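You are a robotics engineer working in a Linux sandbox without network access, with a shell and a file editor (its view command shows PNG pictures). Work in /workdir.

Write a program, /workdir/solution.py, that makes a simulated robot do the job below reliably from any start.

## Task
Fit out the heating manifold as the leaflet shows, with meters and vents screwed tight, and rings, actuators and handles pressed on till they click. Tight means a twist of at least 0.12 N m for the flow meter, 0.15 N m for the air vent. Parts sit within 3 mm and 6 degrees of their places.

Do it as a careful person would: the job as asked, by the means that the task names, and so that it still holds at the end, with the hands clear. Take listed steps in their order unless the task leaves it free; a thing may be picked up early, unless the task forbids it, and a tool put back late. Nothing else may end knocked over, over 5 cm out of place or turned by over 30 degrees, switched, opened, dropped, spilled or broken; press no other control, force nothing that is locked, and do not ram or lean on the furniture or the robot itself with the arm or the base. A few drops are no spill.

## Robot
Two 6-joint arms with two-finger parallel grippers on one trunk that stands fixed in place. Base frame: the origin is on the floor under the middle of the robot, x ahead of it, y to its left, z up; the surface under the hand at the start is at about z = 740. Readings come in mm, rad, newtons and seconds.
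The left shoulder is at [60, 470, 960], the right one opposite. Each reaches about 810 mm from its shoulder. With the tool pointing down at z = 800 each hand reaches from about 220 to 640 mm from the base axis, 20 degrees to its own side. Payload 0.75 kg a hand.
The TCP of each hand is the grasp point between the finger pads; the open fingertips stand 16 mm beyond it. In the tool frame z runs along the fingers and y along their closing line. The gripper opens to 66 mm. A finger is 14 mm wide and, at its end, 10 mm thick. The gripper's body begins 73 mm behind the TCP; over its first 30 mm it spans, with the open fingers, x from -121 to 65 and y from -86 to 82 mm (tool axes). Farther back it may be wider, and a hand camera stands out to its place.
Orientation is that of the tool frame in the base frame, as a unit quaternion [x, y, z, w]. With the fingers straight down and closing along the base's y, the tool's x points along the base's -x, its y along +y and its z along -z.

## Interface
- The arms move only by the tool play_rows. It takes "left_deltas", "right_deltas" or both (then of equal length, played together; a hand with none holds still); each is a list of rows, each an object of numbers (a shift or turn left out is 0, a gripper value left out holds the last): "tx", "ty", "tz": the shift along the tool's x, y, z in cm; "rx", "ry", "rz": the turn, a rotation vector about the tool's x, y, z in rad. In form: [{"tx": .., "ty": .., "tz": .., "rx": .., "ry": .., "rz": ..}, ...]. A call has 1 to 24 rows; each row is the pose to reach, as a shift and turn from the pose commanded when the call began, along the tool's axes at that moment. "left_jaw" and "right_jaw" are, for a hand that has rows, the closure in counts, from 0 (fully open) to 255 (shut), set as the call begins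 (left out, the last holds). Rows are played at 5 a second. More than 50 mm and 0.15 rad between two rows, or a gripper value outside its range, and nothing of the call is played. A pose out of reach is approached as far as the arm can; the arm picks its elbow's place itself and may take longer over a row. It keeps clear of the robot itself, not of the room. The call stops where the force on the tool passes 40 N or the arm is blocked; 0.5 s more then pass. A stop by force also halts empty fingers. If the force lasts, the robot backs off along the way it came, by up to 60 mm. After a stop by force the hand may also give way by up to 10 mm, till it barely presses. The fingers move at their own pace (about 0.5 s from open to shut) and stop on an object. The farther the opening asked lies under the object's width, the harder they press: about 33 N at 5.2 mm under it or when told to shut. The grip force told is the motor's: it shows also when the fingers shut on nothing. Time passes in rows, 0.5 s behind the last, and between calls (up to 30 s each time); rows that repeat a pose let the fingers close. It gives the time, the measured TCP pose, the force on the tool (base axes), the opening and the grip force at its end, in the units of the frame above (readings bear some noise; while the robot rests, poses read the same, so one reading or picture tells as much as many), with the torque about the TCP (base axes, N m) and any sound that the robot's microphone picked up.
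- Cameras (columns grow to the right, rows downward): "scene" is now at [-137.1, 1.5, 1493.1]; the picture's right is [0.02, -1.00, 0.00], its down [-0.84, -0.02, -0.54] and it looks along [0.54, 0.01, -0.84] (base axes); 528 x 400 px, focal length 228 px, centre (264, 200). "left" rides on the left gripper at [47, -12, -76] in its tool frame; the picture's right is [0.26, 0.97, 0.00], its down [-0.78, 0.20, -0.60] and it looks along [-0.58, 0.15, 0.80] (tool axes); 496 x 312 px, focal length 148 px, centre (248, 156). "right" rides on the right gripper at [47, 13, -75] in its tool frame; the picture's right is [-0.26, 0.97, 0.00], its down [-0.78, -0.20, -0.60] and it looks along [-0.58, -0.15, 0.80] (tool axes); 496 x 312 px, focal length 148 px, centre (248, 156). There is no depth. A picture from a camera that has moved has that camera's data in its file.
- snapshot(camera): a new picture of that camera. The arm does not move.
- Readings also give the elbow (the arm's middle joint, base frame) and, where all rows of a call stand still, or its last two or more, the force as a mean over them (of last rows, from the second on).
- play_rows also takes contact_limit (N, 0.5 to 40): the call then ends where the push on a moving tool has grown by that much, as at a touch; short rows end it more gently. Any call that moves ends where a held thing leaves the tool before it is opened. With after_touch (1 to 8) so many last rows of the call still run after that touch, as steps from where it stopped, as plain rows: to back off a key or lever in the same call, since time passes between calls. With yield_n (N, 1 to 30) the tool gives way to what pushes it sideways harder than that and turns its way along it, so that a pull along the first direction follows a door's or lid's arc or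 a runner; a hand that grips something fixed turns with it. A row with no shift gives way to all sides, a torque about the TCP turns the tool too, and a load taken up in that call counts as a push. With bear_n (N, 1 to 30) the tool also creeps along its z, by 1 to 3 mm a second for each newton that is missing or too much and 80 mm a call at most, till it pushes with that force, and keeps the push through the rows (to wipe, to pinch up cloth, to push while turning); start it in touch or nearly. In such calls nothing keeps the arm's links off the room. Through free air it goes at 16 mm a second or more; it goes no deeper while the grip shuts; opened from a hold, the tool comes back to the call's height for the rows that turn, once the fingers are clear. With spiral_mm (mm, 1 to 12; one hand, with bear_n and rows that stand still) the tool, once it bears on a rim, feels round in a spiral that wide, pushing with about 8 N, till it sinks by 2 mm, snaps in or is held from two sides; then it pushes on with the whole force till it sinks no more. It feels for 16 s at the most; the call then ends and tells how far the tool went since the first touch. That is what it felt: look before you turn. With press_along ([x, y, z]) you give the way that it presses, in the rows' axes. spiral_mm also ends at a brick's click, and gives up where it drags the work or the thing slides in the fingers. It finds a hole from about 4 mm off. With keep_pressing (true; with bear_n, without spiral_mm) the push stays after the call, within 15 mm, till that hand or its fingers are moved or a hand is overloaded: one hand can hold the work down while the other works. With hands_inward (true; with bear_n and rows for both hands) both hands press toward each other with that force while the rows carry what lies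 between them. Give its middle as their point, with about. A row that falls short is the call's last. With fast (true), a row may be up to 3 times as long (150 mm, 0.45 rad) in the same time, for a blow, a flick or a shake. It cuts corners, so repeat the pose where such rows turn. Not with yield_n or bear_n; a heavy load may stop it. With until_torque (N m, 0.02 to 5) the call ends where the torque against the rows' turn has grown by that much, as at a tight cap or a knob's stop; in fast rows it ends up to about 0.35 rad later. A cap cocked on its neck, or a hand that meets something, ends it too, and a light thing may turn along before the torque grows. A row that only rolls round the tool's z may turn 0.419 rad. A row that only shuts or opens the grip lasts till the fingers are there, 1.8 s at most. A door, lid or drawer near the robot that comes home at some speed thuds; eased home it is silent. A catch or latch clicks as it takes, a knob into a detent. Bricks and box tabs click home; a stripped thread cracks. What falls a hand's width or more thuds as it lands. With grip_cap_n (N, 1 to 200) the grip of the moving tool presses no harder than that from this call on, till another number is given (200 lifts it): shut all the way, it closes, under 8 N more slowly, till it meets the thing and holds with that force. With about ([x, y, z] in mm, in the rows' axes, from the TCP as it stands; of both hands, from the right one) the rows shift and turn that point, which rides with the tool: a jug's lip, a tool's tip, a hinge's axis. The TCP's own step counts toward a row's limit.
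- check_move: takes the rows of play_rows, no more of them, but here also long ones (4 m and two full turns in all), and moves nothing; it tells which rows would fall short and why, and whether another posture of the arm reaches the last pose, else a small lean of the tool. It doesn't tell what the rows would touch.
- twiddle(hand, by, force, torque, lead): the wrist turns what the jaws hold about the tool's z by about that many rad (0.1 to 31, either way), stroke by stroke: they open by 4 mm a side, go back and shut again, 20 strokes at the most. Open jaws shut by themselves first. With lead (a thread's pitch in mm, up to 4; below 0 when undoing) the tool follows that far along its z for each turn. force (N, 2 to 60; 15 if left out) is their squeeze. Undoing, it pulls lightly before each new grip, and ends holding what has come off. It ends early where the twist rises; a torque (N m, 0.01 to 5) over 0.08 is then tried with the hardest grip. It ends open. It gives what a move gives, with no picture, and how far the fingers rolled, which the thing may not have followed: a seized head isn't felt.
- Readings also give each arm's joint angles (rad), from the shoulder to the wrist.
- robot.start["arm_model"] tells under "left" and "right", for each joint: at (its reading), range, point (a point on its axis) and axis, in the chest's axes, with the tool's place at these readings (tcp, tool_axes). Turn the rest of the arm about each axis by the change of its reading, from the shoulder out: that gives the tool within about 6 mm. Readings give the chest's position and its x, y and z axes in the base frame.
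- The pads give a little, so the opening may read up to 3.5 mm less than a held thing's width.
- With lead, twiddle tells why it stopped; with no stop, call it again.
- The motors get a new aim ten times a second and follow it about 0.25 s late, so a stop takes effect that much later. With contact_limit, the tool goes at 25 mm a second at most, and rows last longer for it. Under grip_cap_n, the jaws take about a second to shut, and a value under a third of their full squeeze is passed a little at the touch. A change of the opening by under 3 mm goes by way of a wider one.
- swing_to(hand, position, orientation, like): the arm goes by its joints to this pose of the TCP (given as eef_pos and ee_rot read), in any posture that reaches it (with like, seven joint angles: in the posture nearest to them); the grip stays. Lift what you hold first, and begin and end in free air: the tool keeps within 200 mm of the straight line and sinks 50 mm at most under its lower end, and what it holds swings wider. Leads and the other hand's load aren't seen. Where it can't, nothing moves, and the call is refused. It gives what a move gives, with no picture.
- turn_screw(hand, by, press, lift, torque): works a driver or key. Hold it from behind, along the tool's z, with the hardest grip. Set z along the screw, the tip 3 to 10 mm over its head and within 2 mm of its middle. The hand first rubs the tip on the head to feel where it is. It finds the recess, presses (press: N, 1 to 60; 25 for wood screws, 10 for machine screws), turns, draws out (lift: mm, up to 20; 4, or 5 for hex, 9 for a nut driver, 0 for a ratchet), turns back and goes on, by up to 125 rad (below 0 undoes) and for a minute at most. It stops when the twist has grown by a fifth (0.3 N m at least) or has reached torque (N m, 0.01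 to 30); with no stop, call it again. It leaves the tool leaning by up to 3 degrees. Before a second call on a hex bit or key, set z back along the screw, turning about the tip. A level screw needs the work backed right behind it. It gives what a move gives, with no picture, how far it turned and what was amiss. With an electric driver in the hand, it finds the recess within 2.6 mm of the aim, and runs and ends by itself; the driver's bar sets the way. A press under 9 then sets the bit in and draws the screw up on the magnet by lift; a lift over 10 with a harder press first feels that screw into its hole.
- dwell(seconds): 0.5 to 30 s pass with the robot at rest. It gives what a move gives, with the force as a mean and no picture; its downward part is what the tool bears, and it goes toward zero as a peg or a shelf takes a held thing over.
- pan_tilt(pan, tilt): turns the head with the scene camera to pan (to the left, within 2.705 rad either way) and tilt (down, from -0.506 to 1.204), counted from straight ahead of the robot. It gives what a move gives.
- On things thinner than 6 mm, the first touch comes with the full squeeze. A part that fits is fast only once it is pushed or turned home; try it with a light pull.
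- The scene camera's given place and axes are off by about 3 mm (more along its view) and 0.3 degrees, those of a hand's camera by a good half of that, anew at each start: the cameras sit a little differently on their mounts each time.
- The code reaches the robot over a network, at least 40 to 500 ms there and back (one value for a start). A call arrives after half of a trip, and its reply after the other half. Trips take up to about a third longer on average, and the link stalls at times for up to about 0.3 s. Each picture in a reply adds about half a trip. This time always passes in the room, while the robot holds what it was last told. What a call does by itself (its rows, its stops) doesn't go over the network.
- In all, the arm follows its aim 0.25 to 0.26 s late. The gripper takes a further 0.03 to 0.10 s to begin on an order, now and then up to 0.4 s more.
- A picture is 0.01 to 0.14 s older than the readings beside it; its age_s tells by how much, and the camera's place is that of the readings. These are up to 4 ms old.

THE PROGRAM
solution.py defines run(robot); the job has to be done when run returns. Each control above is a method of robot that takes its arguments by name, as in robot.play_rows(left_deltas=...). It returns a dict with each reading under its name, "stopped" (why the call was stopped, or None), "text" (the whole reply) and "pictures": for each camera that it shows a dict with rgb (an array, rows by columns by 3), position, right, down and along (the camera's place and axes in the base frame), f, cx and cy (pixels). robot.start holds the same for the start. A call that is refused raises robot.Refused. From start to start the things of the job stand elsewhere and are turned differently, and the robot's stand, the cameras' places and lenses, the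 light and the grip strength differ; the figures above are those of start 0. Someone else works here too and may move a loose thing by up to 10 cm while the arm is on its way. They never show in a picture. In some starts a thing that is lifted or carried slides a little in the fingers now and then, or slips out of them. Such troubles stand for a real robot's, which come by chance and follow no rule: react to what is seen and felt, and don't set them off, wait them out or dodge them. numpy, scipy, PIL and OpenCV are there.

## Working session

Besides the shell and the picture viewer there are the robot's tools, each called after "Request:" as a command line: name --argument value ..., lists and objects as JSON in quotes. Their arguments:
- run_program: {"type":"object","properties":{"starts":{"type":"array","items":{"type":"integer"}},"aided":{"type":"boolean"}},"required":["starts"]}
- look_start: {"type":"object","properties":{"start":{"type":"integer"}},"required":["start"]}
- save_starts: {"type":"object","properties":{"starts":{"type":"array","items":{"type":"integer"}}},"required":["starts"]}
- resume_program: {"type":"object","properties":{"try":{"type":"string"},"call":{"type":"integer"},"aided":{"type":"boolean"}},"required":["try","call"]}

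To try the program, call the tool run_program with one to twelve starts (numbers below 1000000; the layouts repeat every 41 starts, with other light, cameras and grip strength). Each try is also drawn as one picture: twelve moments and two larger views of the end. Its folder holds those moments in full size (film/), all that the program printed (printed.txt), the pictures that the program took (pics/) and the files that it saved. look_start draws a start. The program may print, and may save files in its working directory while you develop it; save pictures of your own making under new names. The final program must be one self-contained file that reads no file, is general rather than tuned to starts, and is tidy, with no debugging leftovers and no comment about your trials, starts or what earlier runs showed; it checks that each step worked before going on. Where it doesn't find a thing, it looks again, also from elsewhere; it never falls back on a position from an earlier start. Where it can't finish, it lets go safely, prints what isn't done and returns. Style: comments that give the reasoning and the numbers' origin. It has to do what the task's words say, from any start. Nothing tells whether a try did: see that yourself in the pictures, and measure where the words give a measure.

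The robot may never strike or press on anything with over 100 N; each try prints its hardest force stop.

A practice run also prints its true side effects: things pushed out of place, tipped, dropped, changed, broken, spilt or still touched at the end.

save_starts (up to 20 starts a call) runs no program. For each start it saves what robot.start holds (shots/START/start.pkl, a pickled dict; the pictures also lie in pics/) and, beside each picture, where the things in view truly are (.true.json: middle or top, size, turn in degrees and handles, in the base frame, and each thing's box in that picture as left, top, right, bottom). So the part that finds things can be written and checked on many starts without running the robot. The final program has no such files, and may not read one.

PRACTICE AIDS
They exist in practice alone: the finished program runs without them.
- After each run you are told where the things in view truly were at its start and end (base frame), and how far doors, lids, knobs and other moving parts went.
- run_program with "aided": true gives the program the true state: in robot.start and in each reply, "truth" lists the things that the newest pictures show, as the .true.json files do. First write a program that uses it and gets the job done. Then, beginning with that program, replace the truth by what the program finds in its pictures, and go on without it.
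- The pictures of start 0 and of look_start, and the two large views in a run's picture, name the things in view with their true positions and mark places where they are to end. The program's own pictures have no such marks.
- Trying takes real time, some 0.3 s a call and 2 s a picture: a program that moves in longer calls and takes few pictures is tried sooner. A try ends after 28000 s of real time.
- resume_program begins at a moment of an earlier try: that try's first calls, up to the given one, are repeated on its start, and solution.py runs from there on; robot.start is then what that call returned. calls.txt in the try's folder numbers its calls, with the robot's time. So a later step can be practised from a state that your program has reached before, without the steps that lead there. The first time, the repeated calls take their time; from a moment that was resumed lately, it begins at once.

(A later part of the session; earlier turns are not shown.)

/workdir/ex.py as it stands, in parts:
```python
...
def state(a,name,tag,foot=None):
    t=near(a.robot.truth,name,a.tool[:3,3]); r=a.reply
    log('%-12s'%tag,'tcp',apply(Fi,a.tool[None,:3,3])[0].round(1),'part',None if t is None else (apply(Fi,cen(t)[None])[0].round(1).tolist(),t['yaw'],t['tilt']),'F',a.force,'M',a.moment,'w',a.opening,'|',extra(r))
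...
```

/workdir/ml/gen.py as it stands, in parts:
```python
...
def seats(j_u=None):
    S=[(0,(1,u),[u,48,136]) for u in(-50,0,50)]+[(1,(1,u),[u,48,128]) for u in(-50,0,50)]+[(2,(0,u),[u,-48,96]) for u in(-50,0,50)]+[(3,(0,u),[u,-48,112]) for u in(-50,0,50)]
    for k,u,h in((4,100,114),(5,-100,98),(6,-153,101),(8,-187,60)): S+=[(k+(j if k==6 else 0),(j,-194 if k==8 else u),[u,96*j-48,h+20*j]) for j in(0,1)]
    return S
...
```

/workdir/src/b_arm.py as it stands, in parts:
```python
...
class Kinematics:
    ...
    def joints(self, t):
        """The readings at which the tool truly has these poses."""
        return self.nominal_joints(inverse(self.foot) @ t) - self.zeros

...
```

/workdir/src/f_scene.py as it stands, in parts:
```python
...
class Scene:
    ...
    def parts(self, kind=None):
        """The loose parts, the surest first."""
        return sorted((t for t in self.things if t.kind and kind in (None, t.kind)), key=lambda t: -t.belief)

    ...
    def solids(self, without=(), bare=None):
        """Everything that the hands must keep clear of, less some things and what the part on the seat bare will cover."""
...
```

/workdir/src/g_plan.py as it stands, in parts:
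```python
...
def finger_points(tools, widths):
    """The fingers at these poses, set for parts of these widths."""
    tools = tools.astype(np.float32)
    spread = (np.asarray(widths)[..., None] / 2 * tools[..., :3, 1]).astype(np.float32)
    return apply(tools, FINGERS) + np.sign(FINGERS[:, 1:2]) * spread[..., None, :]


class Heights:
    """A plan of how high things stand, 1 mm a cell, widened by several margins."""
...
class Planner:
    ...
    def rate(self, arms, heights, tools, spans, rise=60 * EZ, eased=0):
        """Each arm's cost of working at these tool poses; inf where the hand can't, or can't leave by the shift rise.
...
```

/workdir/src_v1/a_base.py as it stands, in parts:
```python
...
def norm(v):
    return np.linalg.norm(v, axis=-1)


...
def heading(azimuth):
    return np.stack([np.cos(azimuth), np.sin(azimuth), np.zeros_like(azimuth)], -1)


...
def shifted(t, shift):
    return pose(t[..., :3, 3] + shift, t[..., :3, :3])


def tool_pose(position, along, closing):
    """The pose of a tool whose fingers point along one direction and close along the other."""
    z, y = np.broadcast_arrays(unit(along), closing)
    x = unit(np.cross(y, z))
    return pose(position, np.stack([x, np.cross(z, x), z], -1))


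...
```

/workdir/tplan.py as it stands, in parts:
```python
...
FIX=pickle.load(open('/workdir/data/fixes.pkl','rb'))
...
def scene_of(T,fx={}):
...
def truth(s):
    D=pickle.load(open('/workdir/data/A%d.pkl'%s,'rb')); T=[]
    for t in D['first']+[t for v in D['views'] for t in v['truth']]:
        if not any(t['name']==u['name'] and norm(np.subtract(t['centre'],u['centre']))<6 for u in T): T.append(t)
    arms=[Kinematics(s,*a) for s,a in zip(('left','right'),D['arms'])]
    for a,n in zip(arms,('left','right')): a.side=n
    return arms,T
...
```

Request:
run_program --starts '[103,121,107,101]' --aided true

```text
start 103: the program ran to its end; ended at 197 s after 89 calls; force stops 0; side effects: none; picture: runs/026_start103/film.png
truly, at the start (base frame, mm): valve insert middle [516.0, 261.0, 769.0], turned 59.0 degrees; valve insert middle [370.0, 361.0, 755.0], turned 87.0 degrees; dial thermometer middle [351.0, -40.0, 757.0], turned -115.0 degrees; inlet cap middle [359.0, 287.0, 759.0], turned 90.0 degrees; dial thermometer middle [484.0, -44.0, 757.0], turned 57.0 degrees; inlet cap middle [456.0, 74.0, 764.0], turned -168.0 degrees; flow meter middle [470.0, 280.0, 792.0], turned 156.0 degrees; lock ring middle [601.0, 368.0, 746.0], turned 4.0 degrees; valve actuator middle [677.0, 227.0, 766.0], turned -51.0 degrees; flow meter middle [355.0, 87.0, 776.0], turned -130.0 degrees; lock ring middle [550.0, 193.0, 760.0], turned -109.0 degrees; valve actuator middle [414.0, 202.0, 780.0], turned -21.0 degrees; flow meter middle [449.0, 18.0, 790.0], turned -12.0 degrees; lock ring middle [508.0, 351.0, 746.0], turned -140.0 degrees; valve actuator middle [604.0, 133.0, 780.0], turned -90.0 degrees; air vent middle [684.0, 299.0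, 773.0], turned -133.0 degrees
truly, at the end (base frame, mm): valve insert middle [507.0, 107.0, 769.0], turned 87.0 degrees; valve insert middle [516.0, 261.0, 769.0], turned 59.0 degrees; valve insert middle [370.0, 361.0, 755.0], turned 87.0 degrees; dial thermometer middle [351.0, -40.0, 757.0], turned -115.0 degrees; inlet cap middle [359.0, 287.0, 759.0], turned 90.0 degrees; dial thermometer middle [484.0, -44.0, 757.0], turned 57.0 degrees; inlet cap middle [456.0, 74.0, 764.0], turned -168.0 degrees; flow meter middle [470.0, 280.0, 792.0], turned 156.0 degrees; lock ring middle [601.0, 368.0, 746.0], turned 4.0 degrees; valve actuator middle [677.0, 227.0, 766.0], turned -51.0 degrees; flow meter middle [355.0, 87.0, 776.0], turned -130.0 degrees; lock ring middle [550.0, 193.0, 760.0], turned -109.0 degrees; valve actuator middle [414.0, 202.0, 780.0], turned -21.0 degrees; flow meter middle [449.0, 18.0, 790.0], turned -12.0 degrees; lock ring middle [508.0, 351.0, 746.0], turned -140.0 degrees; valve actuator middle [604.0, 133.0, 780.0], turned -90.0 degrees
truly, parts that move: brown site box right inner wall turns from 90 (shut) to 0 (open) degrees: 0 at the start, 0 to 0 on the way, 0 at the end; brown site box right wall top turns from 90 (shut) to 0 (open) degrees: 0 at the start, 0 to 0 on the way, 0 at the end; brown site box right outer wall turns from 90 (shut) to 0 (open) degrees: 0 at the start, 0 to 0 on the way, 0 at the end; brown site box front wall turns from 90 (shut) to 0 (open) degrees: 0 at the start, 0 to 0 on the way, 0 at the end

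start 121: the program ran to its end; ended at 233 s after 111 calls; force stops 0; side effects: none; picture: runs/026_start121/film.png
truly, at the start (base frame, mm): valve insert middle [371.0, 182.0, 769.0], turned -34.0 degrees; valve insert middle [349.0, 338.0, 755.0], turned -162.0 degrees; valve insert middle [301.0, 264.0, 755.0], turned -135.0 degrees; dial thermometer middle [452.0, 342.0, 757.0], turned 29.0 degrees; inlet cap middle [446.0, 107.0, 764.0], turned 98.0 degrees; dial thermometer middle [463.0, -59.0, 757.0], turned 90.0 degrees; inlet cap middle [559.0, 145.0, 764.0], turned 87.0 degrees; flow meter middle [537.0, 42.0, 790.0], turned -91.0 degrees; lock ring middle [447.0, 174.0, 760.0], turned 172.0 degrees; valve actuator middle [554.0, 277.0, 780.0], turned -90.0 degrees; flow meter middle [498.0, 38.0, 790.0], turned -91.0 degrees; lock ring middle [377.0, 250.0, 760.0], turned 155.0 degrees; valve actuator middle [415.0, 15.0, 780.0], turned -51.0 degrees; flow meter middle [263.0, 34.0, 749.0], turned -113.0 degrees; lock ring middle [546.0, -42.0, 746.0], turned 43.0 degrees; valve actuator middle [623.0, 272.0, 766.0], turned -150.0 degrees
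truly, at the end (base frame, mm): valve insert middle [371.0, 182.0, 769.0], turned -34.0 degrees; valve insert middle [349.0, 338.0, 755.0], turned -162.0 degrees; valve insert middle [301.0, 264.0, 755.0], turned -135.0 degrees; dial thermometer middle [452.0, 342.0, 757.0], turned 29.0 degrees; inlet cap middle [446.0, 107.0, 764.0], turned 98.0 degrees; dial thermometer middle [463.0, -59.0, 757.0], turned 90.0 degrees; inlet cap middle [559.0, 145.0, 764.0], turned 87.0 degrees; flow meter middle [537.0, 42.0, 790.0], turned -91.0 degrees; lock ring middle [447.0, 174.0, 760.0], turned 172.0 degrees; valve actuator middle [554.0, 277.0, 780.0], turned -90.0 degrees; flow meter middle [498.0, 38.0, 790.0], turned -91.0 degrees; lock ring middle [377.0, 250.0, 760.0], turned 155.0 degrees; valve actuator middle [415.0, 15.0, 780.0], turned -51.0 degrees; flow meter middle [263.0, 34.0, 749.0], turned -113.0 degrees; lock ring middle [523.0, -48.0, 746.0], turned 43.0 degrees; valve actuator middle [623.0, 272.0, 766.0], turned -150.0 degrees
truly, parts that move: brown site box right inner wall turns from 90 (shut) to 0 (open) degrees: 0 at the start, 0 to 0 on the way, 0 at the end; brown site box right wall top turns from 90 (shut) to 0 (open) degrees: 0 at the start, 0 to 0 on the way, 0 at the end; brown site box right outer wall turns from 90 (shut) to 0 (open) degrees: 0 at the start, 0 to 0 on the way, 0 at the end; brown site box right back ear turns from 90 (shut) to 0 (open) degrees: 0 at the start, 0 to 0 on the way, 0 at the end; brown site box front wall turns from 90 (shut) to 0 (open) degrees: 0 at the start, 0 to 0 on the way, 0 at the end

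start 107: the program ran to its end; ended at 228 s after 114 calls; force stops 0; side effects: none; picture: runs/026_start107/film.png
truly, at the start (base frame, mm): valve insert middle [512.0, 110.0, 769.0], turned 27.0 degrees; valve insert middle [354.0, -17.0, 755.0], turned 151.0 degrees; valve insert middle [519.0, 44.0, 769.0], turned -138.0 degrees; dial thermometer middle [599.0, 308.0, 757.0], turned -137.0 degrees; inlet cap middle [464.0, 40.0, 764.0], turned -90.0 degrees; dial thermometer middle [412.0, -63.0, 771.0], turned 101.0 degrees; inlet cap middle [681.0, 131.0, 750.0], turned -64.0 degrees; flow meter middle [440.0, 157.0, 790.0], turned 128.0 degrees; lock ring middle [505.0, 309.0, 746.0], turned -120.0 degrees; valve actuator middle [587.0, 246.0, 780.0], turned -99.0 degrees; flow meter middle [373.0, 298.0, 776.0], turned 54.0 degrees; lock ring middle [681.0, 192.0, 746.0], turned 154.0 degrees; valve actuator middle [584.0, 178.0, 780.0], turned -67.0 degrees; flow meter middle [341.0, -77.0, 776.0], turned -20.0 degrees; lock ring middle [359.0, 34.0, 754.0], turned 78.0 degrees; valve actuator middle [429.0, 315.0, 766.0], turned 7.0 degrees
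truly, at the end (base frame, mm): valve insert middle [512.0, 110.0, 769.0], turned 27.0 degrees; valve insert middle [354.0, -17.0, 755.0], turned 151.0 degrees; valve insert middle [519.0, 44.0, 769.0], turned -138.0 degrees; dial thermometer middle [599.0, 308.0, 757.0], turned -137.0 degrees; inlet cap middle [464.0, 40.0, 764.0], turned -90.0 degrees; dial thermometer middle [412.0, -63.0, 771.0], turned 101.0 degrees; inlet cap middle [681.0, 131.0, 750.0], turned -64.0 degrees; flow meter middle [440.0, 157.0, 790.0], turned 128.0 degrees; lock ring middle [505.0, 309.0, 746.0], turned -120.0 degrees; valve actuator middle [587.0, 246.0, 780.0], turned -99.0 degrees; flow meter middle [373.0, 298.0, 776.0], turned 54.0 degrees; lock ring middle [681.0, 192.0, 746.0], turned 154.0 degrees; valve actuator middle [584.0, 178.0, 780.0], turned -67.0 degrees; flow meter middle [341.0, -77.0, 776.0], turned -20.0 degrees; lock ring middle [359.0, 34.0, 754.0], turned 78.0 degrees; valve actuator middle [429.0, 315.0, 766.0], turned 7.0 degrees
truly, parts that move: brown site box right inner wall turns from 90 (shut) to 0 (open) degrees: 0 at the start, 0 to 0 on the way, 0 at the end; brown site box right wall top turns from 90 (shut) to 0 (open) degrees: 0 at the start, 0 to 0 on the way, 0 at the end; brown site box right front ear turns from 90 (shut) to 0 (open) degrees: -0 at the start, -0 to -0 on the way, -0 at the end; brown site box right outer wall turns from 90 (shut) to 0 (open) degrees: 0 at the start, 0 to 0 on the way, 0 at the end; brown site box right back ear turns from 90 (shut) to 0 (open) degrees: 0 at the start, 0 to 0 on the way, 0 at the end; brown site box back wall turns from 90 (shut) to 0 (open) degrees: -0 at the start, -0 to -0 on the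 way, -0 at the end

start 101: the program ran to its end; ended at 232 s after 111 calls; force stops 0; side effects: none; picture: runs/026_start101/film.png
truly, at the start (base frame, mm): valve insert middle [384.0, -32.0, 769.0], turned 131.0 degrees; valve insert middle [283.0, 245.0, 769.0], turned -45.0 degrees; valve insert middle [490.0, 305.0, 755.0], turned 91.0 degrees; dial thermometer middle [386.0, 122.0, 771.0], turned -122.0 degrees; inlet cap middle [452.0, -10.0, 764.0], turned -13.0 degrees; dial thermometer middle [469.0, 49.0, 771.0], turned -72.0 degrees; inlet cap middle [319.0, -109.0, 750.0], turned 39.0 degrees; flow meter middle [300.0, 178.0, 790.0], turned 105.0 degrees; lock ring middle [500.0, 231.0, 760.0], turned 179.0 degrees; valve actuator middle [382.0, 316.0, 766.0], turned -10.0 degrees; flow meter middle [605.0, 137.0, 776.0], turned -71.0 degrees; lock ring middle [585.0, 237.0, 746.0], turned -170.0 degrees; valve actuator middle [570.0, 205.0, 760.0], turned 86.0 degrees; flow meter middle [282.0, 104.0, 790.0], turned 98.0 degrees; lock ring middle [296.0, 314.0, 746.0], turned -65.0 degrees; valve actuator middle [438.0, -99.0, 766.0], turned 134.0 degrees
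truly, at the end (base frame, mm): valve insert middle [384.0, -32.0, 769.0], turned 131.0 degrees; valve insert middle [283.0, 245.0, 769.0], turned -45.0 degrees; valve insert middle [490.0, 305.0, 755.0], turned 91.0 degrees; dial thermometer middle [386.0, 122.0, 771.0], turned -122.0 degrees; inlet cap middle [452.0, -10.0, 764.0], turned -13.0 degrees; dial thermometer middle [469.0, 49.0, 771.0], turned -72.0 degrees; inlet cap middle [319.0, -109.0, 750.0], turned 39.0 degrees; flow meter middle [300.0, 178.0, 790.0], turned 105.0 degrees; lock ring middle [500.0, 231.0, 760.0], turned 179.0 degrees; valve actuator middle [382.0, 316.0, 766.0], turned -10.0 degrees; flow meter middle [605.0, 137.0, 776.0], turned -71.0 degrees; valve actuator middle [570.0, 205.0, 760.0], turned 86.0 degrees; flow meter middle [282.0, 104.0, 790.0], turned 98.0 degrees; lock ring middle [296.0, 314.0, 746.0], turned -65.0 degrees; valve actuator middle [438.0, -99.0, 766.0], turned 134.0 degrees; air vent middle [508.0, -122.0, 755.0], turned 7.0 degrees
truly, parts that move: brown site box right inner wall turns from 90 (shut) to 0 (open) degrees: 0 at the start, 0 to 0 on the way, 0 at the end; brown site box right front ear turns from 90 (shut) to 0 (open) degrees: -0 at the start, -0 to -0 on the way, -0 at the end; brown site box right back ear turns from 90 (shut) to 0 (open) degrees: 0 at the start, 0 to 0 on the way, 0 at the end; brown site box right lid wing turns from 90 (shut) to 0 (open) degrees: 0 at the start, 0 to 0 on the way, 0 at the end; brown site box front wall turns from 90 (shut) to 0 (open) degrees: 0 at the start, 0 to 0 on the way, 0 at the end; brown site box back wall turns from 90 (shut) to 0 (open) degrees: -0 at the start, -0 to -0 on the way, -0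 at the end
```

```bash
cd /workdir; for s in 103 121 107 101; do echo == $s; tail -n +3 runs/026_start$s/log.txt | cut -c1-330; done; grep -h bear_n runs/026_start1{21,07}/calls.log | cut -c1-400; tail -1 ml/d1.log
```

```text
== 103
[74 p32 t144 c20] drag blue handle [617.65 -53.51 750.55] {'name': 'blue wing handle', 'centre': [620.0, -47.0, 750.0], 'size': [52.0, 13.0, 21.0], 'yaw': 28.0, 'tilt': 0, 'foot_top_z': [740.0, 761.0]} (array([-15.,   0.,   0.]), array([ 0.67,  0.  , -0.74]), np.float64(10.69189869439243))
[88 p34 t190 c21] after {'name': 'blue wing handle', 'centre': [625.0, -43.0, 750.0], 'size': [52.0, 13.0, 21.0], 'yaw': 30.0, 'tilt': 0, 'foot_top_z': [740.0, 761.0]} [array([623.03, -48.65, 752.28])]
[88 p34 t190 c21] drag blue handle [623.03 -48.65 752.28] {'name': 'blue wing handle', 'centre': [625.0, -43.0, 750.0], 'size': [52.0, 13.0, 21.0], 'yaw': 30.0, 'tilt': 0, 'foot_top_z': [740.0, 761.0]} None
[89 p34 t197 c21] END real 201 s; not done: ['flow meter on the red bar at 50', 'flow meter on the red bar at 0']
== 121
[74 p32 t134 c24] drag lock ring [550.97 -49.   746.55] {'name': 'lock ring', 'centre': [546.0, -42.0, 746.0], 'size': [29.0, 29.0, 13.0], 'yaw': 43.0, 'tilt': 0, 'foot_top_z': [740.0, 753.0]} (array([-15.,   0.,   0.]), array([ 0.35,  0.09, -0.93]), np.float64(9.600043390951589))
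[86 p34 t178 c24] after {'name': 'lock ring', 'centre': [540.0, -43.0, 746.0], 'size': [29.0, 29.0, 13.0], 'yaw': 41.0, 'tilt': 0, 'foot_top_z': [740.0, 753.0]} [array([454.31, 167.64, 761.01]), array([384.99, 244.78, 760.62]), array([545.54, -48.75, 746.51])]
[86 p34 t178 c25] drag lock ring [545.54 -48.75 746.51] {'name': 'lock ring', 'centre': [540.0, -43.0, 746.0], 'size': [29.0, 29.0, 13.0], 'yaw': 41.0, 'tilt': 0, 'foot_top_z': [740.0, 753.0]} (array([-30.,   0.,   0.]), array([ 0.47,  0.  , -0.88]), np.float64(9.686878242486038))
[97 p36 t204 c26] after {'name': 'lock ring', 'centre': [528.0, -43.0, 746.0], 'size': [29.0, 29.0, 13.0], 'yaw': 44.0, 'tilt': 0, 'foot_top_z': [740.0, 753.0]} [array([454.37, 167.68, 761.09]), array([384.99, 244.78, 760.62]), array([533.39, -48.39, 746.49])]
[97 p36 t204 c27] drag lock ring [533.39 -48.39 746.49] {'name': 'lock ring', 'centre': [528.0, -43.0, 746.0], 'size': [29.0, 29.0, 13.0], 'yaw': 44.0, 'tilt': 0, 'foot_top_z': [740.0, 753.0]} (array([-14.1 ,  -5.13,   0.  ]), array([ 0.36,  0.  , -0.93]), np.float64(9.566861013779324))
[109 p38 t226 c28] after {'name': 'lock ring', 'centre': [523.0, -48.0, 746.0], 'size': [29.0, 29.0, 13.0], 'yaw': 43.0, 'tilt': 0, 'foot_top_z': [740.0, 753.0]} [array([454.42, 167.68, 761.11]), array([384.99, 244.78, 760.62]), array([528.63, -53.84, 746.53])]
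[111 p38 t233 c28] END real 243 s; not done: ['flow meter on the red bar at 50', 'flow meter on the red bar at 0']
== 107
[74 p32 t127 c22] drag red handle [596.52 -99.17 750.63] None (array([-90.,   0.,   0.]), array([ 0.57,  0.  , -0.82]), np.float64(4.155207029318228))
[88 p34 t171 c22] after {'name': 'red wing handle', 'centre': [583.0, -108.0, 747.0], 'size': [52.0, 13.0, 21.0], 'yaw': 70.0, 'tilt': 90, 'foot_top_z': [740.0, 753.0]} [array([587.62, -99.52, 746.65])]
[88 p34 t171 c24] drag red handle [587.62 -99.52 746.65] {'name': 'red wing handle', 'centre': [583.0, -108.0, 747.0], 'size': [52.0, 13.0, 21.0], 'yaw': 70.0, 'tilt': 90, 'foot_top_z': [740.0, 753.0]} (array([-75.,   0.,   0.]), array([ 0.55, -0.15, -0.82]), np.float64(9.54799561602215))
[101 p36 t200 c24] after {'name': 'red wing handle', 'centre': [522.0, -110.0, 747.0], 'size': [52.0, 13.0, 21.0], 'yaw': 70.0, 'tilt': 90, 'foot_top_z': [740.0, 753.0]} [array([ 526.59, -102.15,  746.58])]
[101 p36 t200 c25] drag red handle [ 526.59 -102.15  746.58] {'name': 'red wing handle', 'centre': [522.0, -110.0, 747.0], 'size': [52.0, 13.0, 21.0], 'yaw': 70.0, 'tilt': 90, 'foot_top_z': [740.0, 753.0]} (array([-15.,   0.,   0.]), array([ 0.23, -0.06, -0.97]), np.float64(9.079536326590324))
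[113 p38 t222 c26] after {'name': 'red wing handle', 'centre': [515.0, -113.0, 747.0], 'size': [52.0, 13.0, 21.0], 'yaw': 70.0, 'tilt': 90, 'foot_top_z': [740.0, 753.0]} [array([ 520.36, -105.6 ,  746.68])]
[114 p38 t228 c26] END real 230 s; not done: ['flow meter on the red bar at 50', 'flow meter on the red bar at 0']
== 101
[74 p32 t131 c26] drag air vent [ 508.09 -112.67  773.65] {'name': 'air vent', 'centre': [571.0, -47.0, 755.0], 'size': [31.0, 31.0, 67.0], 'yaw': 97.0, 'tilt': 85, 'foot_top_z': [733.0, 778.0]} (array([  20.84, -118.18,    0.  ]), array([ 0.11,  0.06, -0.99]), np.float64(2.849211210495348))
[84 p34 t173 c27] after {'name': 'air vent', 'centre': [514.0, -157.0, 755.0], 'size': [31.0, 31.0, 67.0], 'yaw': 10.0, 'tilt': 89, 'foot_top_z': [733.0, 778.0]} [array([574.86, -47.13, 755.72]), array([ 515.47, -157.95,  755.67]), array([568.59, -62.79, 779.89])]
[84 p34 t173 c28] drag air vent [ 515.47 -157.95  755.67] {'name': 'air vent', 'centre': [514.0, -157.0, 755.0], 'size': [31.0, 31.0, 67.0], 'yaw': 10.0, 'tilt': 89, 'foot_top_z': [733.0, 778.0]} (array([ 5.21, 29.54,  0.  ]), array([ 0.,  0., -1.]), np.float64(3.6179563488342024))
[98 p36 t204 c29] after {'name': 'air vent', 'centre': [513.0, -137.0, 755.0], 'size': [31.0, 31.0, 67.0], 'yaw': 11.0, 'tilt': 89, 'foot_top_z': [739.0, 771.0]} [array([574.36, -47.3 , 755.71]), array([ 514.75, -138.72,  755.67])]
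[98 p36 t204 c31] drag air vent [ 514.75 -138.72  755.67] {'name': 'air vent', 'centre': [513.0, -137.0, 755.0], 'size': [31.0, 31.0, 67.0], 'yaw': 11.0, 'tilt': 89, 'foot_top_z': [739.0, 771.0]} (array([15.  , 25.98,  0.  ]), array([ 0.03,  0.12, -0.99]), np.float64(3.5042594559581524))
[110 p38 t227 c31] after {'name': 'air vent', 'centre': [508.0, -122.0, 755.0], 'size': [31.0, 31.0, 67.0], 'yaw': 7.0, 'tilt': 89, 'foot_top_z': [734.0, 776.0]} [array([574.11, -47.35, 755.62]), array([ 509.73, -122.93,  755.65])]
[111 p38 t232 c31] END real 248 s; not done: ['flow meter on the red bar at 50', 'flow meter on the red bar at 0']
82 170.5 play_rows {'right_deltas': 22, 'right_jaw': 255, 'bear_n': 3, 'press_along': [0.09275245049666303, -0.3461568577800634, 0.9335804264972017]} 65.8 0.1 [326.6, 499.6, 1061.6] [536.4, -43.0, 763.7] [0.0, -0.3, 0.2] [5.0, 3.2, 4.0] 
93 196.3 play_rows {'right_deltas': 22, 'right_jaw': 255, 'bear_n': 3, 'press_along': [-0.30177050365894686, 0.3596360818745141, 0.882947592858927]} 65.8 0.0 [326.6, 499.7, 1061.7] [522.4, -40.4, 763.7] [0.7, 0.0, 0.3] [5.3, 2.1, 4.2] 
105 221.1 play_rows {'right_deltas': 22, 'right_jaw': 255, 'bear_n': 3, 'press_along': [0.2745257763411196, 0.23035447767648995, 0.9335804264972019]} 65.8 0.0 [326.5, 499.7, 1061.7] [522.6, -48.0, 766.1] [0.0, -0.3, 0.4] [4.7, 4.3, 4.1] 
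84 165.8 play_rows {'right_deltas': 22, 'right_jaw': 255, 'bear_n': 3, 'press_along': [0.49673176489215415, 0.2867882181755229, 0.8191520442889919]} 66.0 0.0 [326.5, 499.8, 1060.3] [525.1, -94.5, 760.9] [0.6, -0.3, -0.5] [7.9, 4.1, 4.0] 
96 190.4 play_rows {'right_deltas': 22, 'right_jaw': 255, 'bear_n': 3, 'press_along': [0.2424038765061038, -0.5198367907256847, 0.8191520442889918]} 66.0 0.0 [326.5, 499.8, 1060.4] [526.4, -106.9, 775.1] [0.0, 0.0, 0.1] [4.4, 2.5, 5.2] 
109 216.6 play_rows {'right_deltas': 22, 'right_jaw': 255, 'bear_n': 3, 'press_along': [0.23367860690452677, 0.06261399400849768, 0.9702957262759964]} 66.0 0.4 [326.5, 499.8, 1060.4] [523.4, -114.4, 770.5] [0.2, 0.2, 0.4] [4.4, 1.6, 3.6] 
30000 2968 heat 0.898 fp 1.083 |R 3.3% 2.06 6.9 11.0 |S 4.9% 2.28 8.4 26.8 |M 7.5% 2.82 11.1 0.0  VAL heat 0.646 fp 0.832 |R 1.4% 1.85 6.5 9.3 |S 4.9% 2.24 7.2 29.8 |M 3.9% 2.44 11.8 0.0
```

```bash
cd /workdir; cp ml/d1.pkl ml/D.pkl; cat > t42.py <<'E'
from tplan import *
rng=np.random.default_rng(0); n=150000
lean=rng.uniform(0,1.0,n); al=np.sin(lean)[:,None]*heading(rng.uniform(-1.2,1.2,n))-np.cos(lean)[:,None]*EZ
tools=tool_pose(0*al,al,heading(rng.uniform(0,6.3,n)))
corners=finger_points(tools,-7); w=np.exp(-(corners[...,2]-corners[...,2].min(1,keepdims=True))); tools=shifted(tools,-np.einsum("ij,ijk->ik",w/w.sum(1,keepdims=True),corners))
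s=103
arms,T=truth(s); sc=scene_of(T,FIX[s]); P=Planner(sc,arms)
th=min([t for t in sc.parts()],key=lambda t:norm(t.middle[:2]-sc.board.state[:2]-[100,-195]))
sc.things=[t for t in sc.things if t is th or not t.kind]
for st in sc.seats[:16]: st.filled=True
H=Heights(sc.solids([th]))
for e in(1,2):
  for y in (0,-5,-10,-15,-20):
    p=th.middle+y*th.wing*np.sign(th.wing[0])+7*EZ; c=P.rate(arms,H,shifted(tools,p),-7,eased=e); i=c.min(0).argmin()
    print(e,y,np.isfinite(c).sum(1),tools[i,:3,2],tools[i,:3,1],arms[1].joints(shifted(tools[i],p)))
E
python t42.py; sed -n 1,200p ml/gen.py
```

```text
1 0 [0 0] [ 0.45 -0.39 -0.8 ] [0.88 0.02 0.48] [0.82  nan  nan  nan  nan  nan]
1 -5 [0 0] [ 0.45 -0.39 -0.8 ] [0.88 0.02 0.48] [0.82  nan  nan  nan  nan  nan]
1 -10 [0 0] [ 0.45 -0.39 -0.8 ] [0.88 0.02 0.48] [0.82  nan  nan  nan  nan  nan]
1 -15 [0 2] [ 0.8  -0.02 -0.6 ] [0.49 0.6  0.63] [ 0.83  1.15  0.87 -1.1   0.75  2.48]
1 -20 [ 0 33] [ 0.75 -0.07 -0.65] [0.65 0.19 0.73] [ 0.83  1.16  0.81 -0.96  0.83  2.81]
2 0 [0 0] [ 0.45 -0.39 -0.8 ] [0.88 0.02 0.48] [0.82  nan  nan  nan  nan  nan]
2 -5 [0 1] [ 0.83 -0.02 -0.56] [0.49 0.5  0.71] [ 0.83  1.19  0.83 -1.16  0.75  2.65]
2 -10 [ 0 14] [ 0.75 -0.04 -0.66] [0.61 0.4  0.68] [ 0.82  1.19  0.74 -0.92  0.81  2.52]
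2 -15 [ 0 83] [ 0.78 -0.03 -0.62] [0.42 0.76 0.49] [ 0.83  1.18  0.81 -1.02  0.79  2.18]
2 -20 [  0 218] [ 0.74 -0.06 -0.67] [0.43 0.81 0.4 ] [ 0.83  1.19  0.74 -0.89  0.85  1.98]
"""makes training pictures: real views with drawn parts added, and 3D labels"""
from render import *
import glob
SLEEVES=[('sl',x,y) for x in(36,-32) for y in(134,76.5,19)]+[('sm',104,-76),('sm',104,-139.5),('ss',36,-55),('ss',36,-129)]
def man_things(F,skip=()):
    """F: manifold frame (u,v,h). returns solids [(key,T,label)]"""
    out=[]
    for j,(vv,h) in enumerate(((-48,60),(48,80))):
        for key,u,name in [('vp' if j==0 else 'mp',u,'port') for u in(-50,0,50)]+[('ap',100,'port'),('we',-100,'well'),('st',-153,'stem')]:
            L=size(key)[0]; out.append((key,F@pose([u,vv,h+L/2]),None if (j,u) in skip else (K[name],apply(F,[[u,vv,h+L]])[0],(j,u))))
        out.append(('bar',F@frame([-32,vv,h],EX),None))
        if (j,-194) not in skip: out.append((None,None,(K['inlet'],apply(F,[[-194,vv,h]])[0],(j,-194))))
        out.append((None,None,(K['plug'],apply(F,[[127,vv,h]])[0],None)))
    return out
def seats(j_u=None):
    S=[(0,(1,u),[u,48,136]) for u in(-50,0,50)]+[(1,(1,u),[u,48,128]) for u in(-50,0,50)]+[(2,(0,u),[u,-48,96]) for u in(-50,0,50)]+[(3,(0,u),[u,-48,112]) for u in(-50,0,50)]
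    for k,u,h in((4,100,114),(5,-100,98),(6,-153,101),(8,-187,60)): S+=[(k+(j if k==6 else 0),(j,-194 if k==8 else u),[u,96*j-48,h+20*j]) for j in(0,1)]
    return S
def masks():
    f='/workdir/ml/masks.pkl'
    if os.path.exists(f): return pickle.load(open(f,'rb'))
    A={}
    for s in range(100,118):
        for v in loadC(s)[1]:
            if v.tag=='near':
                o=min((8,13.5,19,22,29.5,37.5,45,55,66),key=lambda o:abs(o-v.opening)); a=A.setdefault((v.side,o),[0,0]); a[0]=a[0]+(v.rgb.max(2)<75).astype('f'); a[1]+=1
    M={k:cv2.morphologyEx((a[0]/a[1]>.6).astype('u1'),cv2.MORPH_OPEN,np.ones((3,3)))>0 for k,a in A.items()}; pickle.dump(M,open(f,'wb')); return M
MASKS=masks()
def finger_depth(v):
    m=MASKS[min((k for k in MASKS if k[0]==v.side),key=lambda k:abs(k[1]-v.opening))]; D=np.full((312,496),np.inf,F32); C=inverse(v.tool)@v.camera
    r=(grid_rays(v,(slice(0,312),slice(0,496)),1)[0].reshape(312,496,3)[m])@v.tool[:3,:3].astype(F32); d=np.full(len(r),95,F32); o=C[:3,3].astype(F32)
    for t in np.arange(110,10,-2.5):
        x,y,z=(o+F32(t)*r).T; d[(z<17)&(np.abs(x)<8+.36*(16-z))&(np.abs(y)>v.opening/2)&(np.abs(y)<v.opening/2+32)]=t
    D[m]=d; return D
def box_depth(v,T,half,rays):
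    o=((v.eye-T[:3,3])@T[:3,:3]).astype(F32); d=rays@T[:3,:3].astype(F32); h=np.array(half,F32)
    with np.errstate(all='ignore'): a,b=(-h-o)/d,(h-o)/d
    t0=np.minimum(a,b).max(1); return np.where((np.maximum(a,b).min(1)>t0)&(t0>0),t0,np.inf).reshape(312,496)
def lab(k,c,T=None,known=True,site=None,w=1.,arrow=None):
    a=np.full(3,np.nan); l=np.full(3,np.nan)
    if T is not None and known:
        if k==1: l=T[:3,2]
        else: a=T[:3,2]
        if k in(6,7): l=T[:3,0]
    if arrow is not None: a=arrow
    return dict(k=k,c=np.array(c,float),a=a,l=l,site=site,w=w,own=None)
def part_pose(t,G,fix=None):
    k=K[t['name']]; c=apply(G,[t['centre']])[0]
    if t['tilt']<=1 or t['tilt']>=179:
        for z in(740,754):
            if abs(c[2]-LEN[k]/2-z)<.9: c[2]=z+LEN[k]/2
        return pose(c,G[:3,:3]@turn([0,0,t['yaw']*DEG])@turn([np.pi*(t['tilt']>90),0,0])),True
    if fix is not None: return pose(c,fix),True
    return pose(c,G[:3,:3]@turn([0,0,t['yaw']*DEG])@turn([t['tilt']*DEG,0,0])),False
def static_scene(T,G,fixes={}):
    get=lambda n:[t for t in T if t['name']==n]; B=G@pose(np.array(get('manifold kit board')[0]['centre'])*[1,1,0]+[-.5,0,0])
    F=B@pose([0,-437,740],turn([0,0,-np.pi/2])); solids=[]; extra=[]
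    for t in T:
        if t['name'] in K:
            P,known=part_pose(t,G,fixes.get(tuple(t['centre']))); solids.append((K[t['name']],P,lab(K[t['name']],P[:3,3],P,known)))
        elif 'pack' in t['name']: solids.append((None,None,lab(K['pack'],apply(G,[t['centre']])[0])))
        elif t['name']=='manifold leaflet':
            a=t['yaw']*DEG; e,b=heading(np.array(a)),heading(np.array(a+np.pi/2))
            for sg in(-1,1): solids.append((None,None,lab(K['corner'],apply(G,[np.array(t['centre'])*[1,1,0]+e*210*sg-b*96.5+740*EZ])[0],arrow=G[:3,:3]@e*-sg,w=.3)))
    for key,x,y in SLEEVES:
        L=size(key)[0]; solids.append((key,B@pose([x,y,754+L/2]),lab(K['sleeve'],apply(B,[[x,y,754+L]])[0])))
    for key,P,l in man_things(F): solids.append((key,P,l and lab(l[0],l[1],site=l[2])))
    return B,F,solids
def own_of_point(v,c,r):
    px,d=v.project(c); rr=r*v.f/max(d,1)
    if d<5 or not(-rr<px[0]<495+rr and -rr<px[1]<311+rr): return None
    lo=np.maximum(px-rr,0).astype(int); hi=np.minimum(px+rr+1,[496,312]).astype(int); w=(slice(lo[1],hi[1]),slice(lo[0],hi[0]))
    return w,np.full((hi[1]-lo[1],hi[0]-lo[0]),norm(c-v.eye)-(12 if r<20 else 35),F32)
def scene_depth(v,B,solids):
    rays=grid_rays(v,(slice(0,312),slice(0,496)),1)[0]; D=np.minimum(finger_depth(v),box_depth(v,B@pose([0,0,747]),(132.5,170,7),rays)); L=[]
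    for key,P,l in solids:
        o=depth_of(v,key,P) if key is not None and norm(P[:3,3]-v.eye)<650 else None
        if o: D[o[0]]=np.minimum(D[o[0]],o[1])
        if l:
            l=dict(l); l['own']=o if l['k']<9 else own_of_point(v,l['c'],{K['pack']:22,K['plug']:17,K['inlet']:16}.get(l['k'],9))
            if l['own'] and l['k'] in(K['plug'],K['inlet']): l['own']=(l['own'][0],l['own'][1]-15)
            if l['own']: L.append(l)
    return D,L
def finish(v,D,L,occupied=()):
    rows=[]
    for l in L:
        if l['site'] in occupied and l['k']>8: continue
        w,o=l['own']; m=np.isfinite(o)
        if m.sum()<4: continue
        vis=(D[w][m]>o[m]-2.5).mean(); px,d=v.project(l['c']); edge=min(px[0],495-px[0],px[1],311-px[1])*d/v.f if d>1 else -99
        vis*=np.clip(.55+edge/25,0,1); rows.append([l['k'],*l['c'],*l['a'],*l['l'],vis,l['w']])
    return np.array(rows,F32).reshape(-1,12)
REST={0:(95,),1:(90,),2:(81,),3:(90,180),4:(85,89),5:(56,56,90,180),6:(90,90,180),7:(90,90,180),8:(90,180,180)}
def random_pose(k,rng):
    u=rng.random(); t=0 if u<.2 else rng.choice(REST[k])+rng.normal(0,3) if u<.65 else rng.uniform(0,55) if u<.82 else np.arccos(rng.uniform(-1,1))/DEG
    sp=rng.uniform(0,7) if k not in(6,7) or u>.75 else rng.normal(0,.05)
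    return turn([0,0,rng.uniform(0,7)])@turn([t*DEG,0,0])@turn([0,0,sp])
def low_point(k,R):
    if k in(6,7): p=np.array([[x,y,z] for x,yy,zs in((7.5,6.5,(-10.5,6.5)),(-7.5,6.5,(-10.5,6.5)),(26,4,(-3.5,10.5)),(-26,4,(-3.5,10.5))) for y in(yy,-yy) for z in zs]); return (p@R[2]).min()
    p=np.array(PROF[k]); return ((p[:,1]-LEN[k]/2)*R[2,2]-p[:,0]*np.sqrt(max(1-R[2,2]**2,0))).min()
def axis_pts(k,P): return P[:3,3]+np.linspace(-1,1,5)[:,None]*(P[:3,0]*21 if k in(6,7) else P[:3,2]*max(LEN[k]/2-9,0))
RAD={0:10,1:14,2:11,3:19,4:14,5:17,6:8,7:8,8:18,'sl':13,'sm':12,'ss':8}
GRIPS={0:((13.8,(48,68)),(19,(24,34))),1:((29,(5,8)),),2:((22,(15,22)),),3:((38,(20,47)),),4:((30,(32,57)),),5:((37.5,(26,30)),(8.5,(6,14))),6:((13,(7,13)),(52,(10,15))),7:((13,(7,13)),(52,(10,15))),8:((37.5,(8,14)),)}
def shadow(v,img,D,k,P,floor,light,rng):
    s=np.zeros((156,248),F32)
    for d,pw in zip(light.dirs[:2],(1,.6)):
        m=np.zeros((156,248),'u1')
        for c in axis_pts(k,P):
            q=c-d*(c[2]-floor)/d[2]; px,z=v.project(q+RAD[k]*heading(np.linspace(0,6.3,10)))
            if (z>10).all(): cv2.fillConvexPoly(m,np.clip(px/2,-999,999).astype('i'),1)
        s+=m*F32(pw)
    return s
def compose(v,D,L,B,F,solids,rng,hand=True,mount=True,count=7):
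    img,white=prep(v); D=D.copy(); L=list(L); light=Light(rng,white); g=v.rgb[...,1].astype(F32); new=[]; occ=set()
    sharpness=np.abs(cv2.Laplacian(g,-1)).mean()/max(np.abs(cv2.Laplacian(cv2.GaussianBlur(g,(0,0),1.5),-1)).mean(),1e-3); blur=float(np.clip(1.35-.16*sharpness,.3,1.1))*rng.uniform(.8,1.2); sharp=rng.uniform(0,.9)*(blur<.7)
    taken=[(axis_pts(key,P) if key in LEN else P[None,:3,3],RAD[key]) for key,P,l in solids if key in RAD]; Fi,Bi=inverse(F),inverse(B)
    for _ in range(count*5):
        if len(new)>=count: break
        r=v.rays(rng.uniform([20,10],[476,300]))
        if r[2]>-.45: continue
        c=v.eye+r*(755-v.eye[2])/r[2]; m=apply(Fi,c[None])[0]; b=apply(Bi,c[None])[0]
        if norm(c-v.eye)>380 or not(-190<b[0]<200 and -330<b[1]<290) or (m[0]>-215 and abs(m[1])<105) or (b[0]>150 and b[1]<0): continue
        k=rng.choice(9,p=np.array([1.2,1,1.4,.9,1.2,1.4,.9,.9,1.3])/10.2); R=random_pose(k,rng); floor=754 if abs(b[0])<138 and abs(b[1])<175 else 740; c[2]=floor-low_point(k,R); P=pose(c,R); a=axis_pts(k,P)
        if any(norm(a[:,None]-p[None]).min()<RAD[k]+r for p,r in taken): continue
        taken.append((a,RAD[k])); new.append((k,P,floor))
    if new:
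        s=sum(shadow(v,img,D,k,P,f,light,rng) for k,P,f in new); s=cv2.resize(cv2.GaussianBlur(np.minimum(s,1.4),(0,0),rng.uniform(.6,2.2)),(496,312)); img*=(1-rng.uniform(.1,.38)*s)[...,None]
    if mount and rng.random()<.75:
        stage=rng.integers(1,26); S=seats()
        for i,(k,site,c) in enumerate(S):
            if i<stage and rng.random()<.93 and not(k==2 and stage>i+3):
                if k==1 and site not in occ: continue
                R=turn([0,-np.pi/2,0]) if k==8 else turn([0,0,rng.uniform(0,7)*(k not in(6,7))]); up=rng.uniform(0,7)*(rng.random()<.25); R=turn(rng.normal(0,.01+.01*up,3))@R
                new.append((k,F@pose(c+up*R[:,2],R),740)); occ.add(site)
    if hand:
        opts=[(k,w,s) for k in GRIPS for w,s in GRIPS[k] if abs(w-v.opening)<3.1]
        if opts and rng.random()<.93:
            k,w,s=opts[rng.integers(len(opts))]; phi=rng.normal(0,.1) if rng.random()<.4 else rng.uniform(-1.4,1.4) if rng.random()<.8 else rng.uniform(-3.14,3.14)
            if k==5 and w<10: phi=np.pi+rng.uniform(-1.4,1.4)
            R=turn([rng.normal(0,.02),0,0])@turn([0,phi+np.pi,0])@turn([0,0,rng.uniform(0,7) if k not in(6,7) else np.pi/2*(w>40)]); P=v.tool@pose(np.array([rng.normal(0,2.5),0,rng.uniform(-3,13)])-R[:,2]*(rng.uniform(*s)-LEN[k]/2),R); new.append((k,P,740))
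    new.sort(key=lambda n:-norm(n[1][:3,3]-v.eye)+30*(n[0]==1)*0); before=img.copy()
    for k,P,floor in new:
        o=draw(v,img,D,k,P,light,rng,blur,floor,sharp)
        if o: l=lab(k,P[:3,3],P); l['own']=o; l['w']=1.001; L.append(l)
    img+=(np.abs(img-before).max(2,keepdims=True)>.01)*rng.standard_normal(img.shape,F32)*F32(rng.uniform(.002,.015))
    return np.clip(img*255+.5,0,255).astype('u1'),finish(v,D,L,occ)
def record(v,rgb,rows,B):
    return dict(jpg=cv2.imencode('.jpg',rgb,[cv2.IMWRITE_JPEG_QUALITY,96,cv2.IMWRITE_JPEG_SAMPLING_FACTOR,cv2.IMWRITE_JPEG_SAMPLING_FACTOR_444])[1],camera=v.camera,f=v.f,rows=rows,board=B[:3,3])
def make(s,reps=3):
    arms,V,T,G=loadC(s); rng=np.random.default_rng(s); f='/workdir/data/X%d.pkl'%s; fixes={}
    if os.path.exists(f): G,fixes=pickle.load(open(f,'rb'))
    B,F,solids=static_scene(T,G,fixes); out=[]
    for v in V:
        D,L=scene_depth(v,B,solids); out.append(record(v,v.rgb,finish(v,D,L),B))
        for r in range(reps if v.tag=='near' else 2): out.append(record(v,*compose(v,D,L,B,F,solids,rng),B))
        if v.tag=='near' and v.opening<56 and abs(v.opening-45)>2:
            for r in range(4): out.append(record(v,*compose(v,D,L,B,F,solids,rng,count=2*(r%2),mount=r%2),B))
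        del v._rgb,v.soft
    store('S%d'%s,out)
def store(name,out):
    os.makedirs('/workdir/ml/set',exist_ok=True); pos=0
    with open('/workdir/ml/set/%s.bin'%name,'wb') as f:
        for r in out: j=r.pop('jpg').tobytes(); f.write(j); r['at']=(name,pos,len(j)); pos+=len(j)
    pickle.dump(out,open('/workdir/ml/set/%s.pkl'%name,'wb'))
if __name__=='__main__':
    for s in sys.argv[1:]: t=time.time(); make(int(s)); print(s,time.time()-t,flush=True)
```

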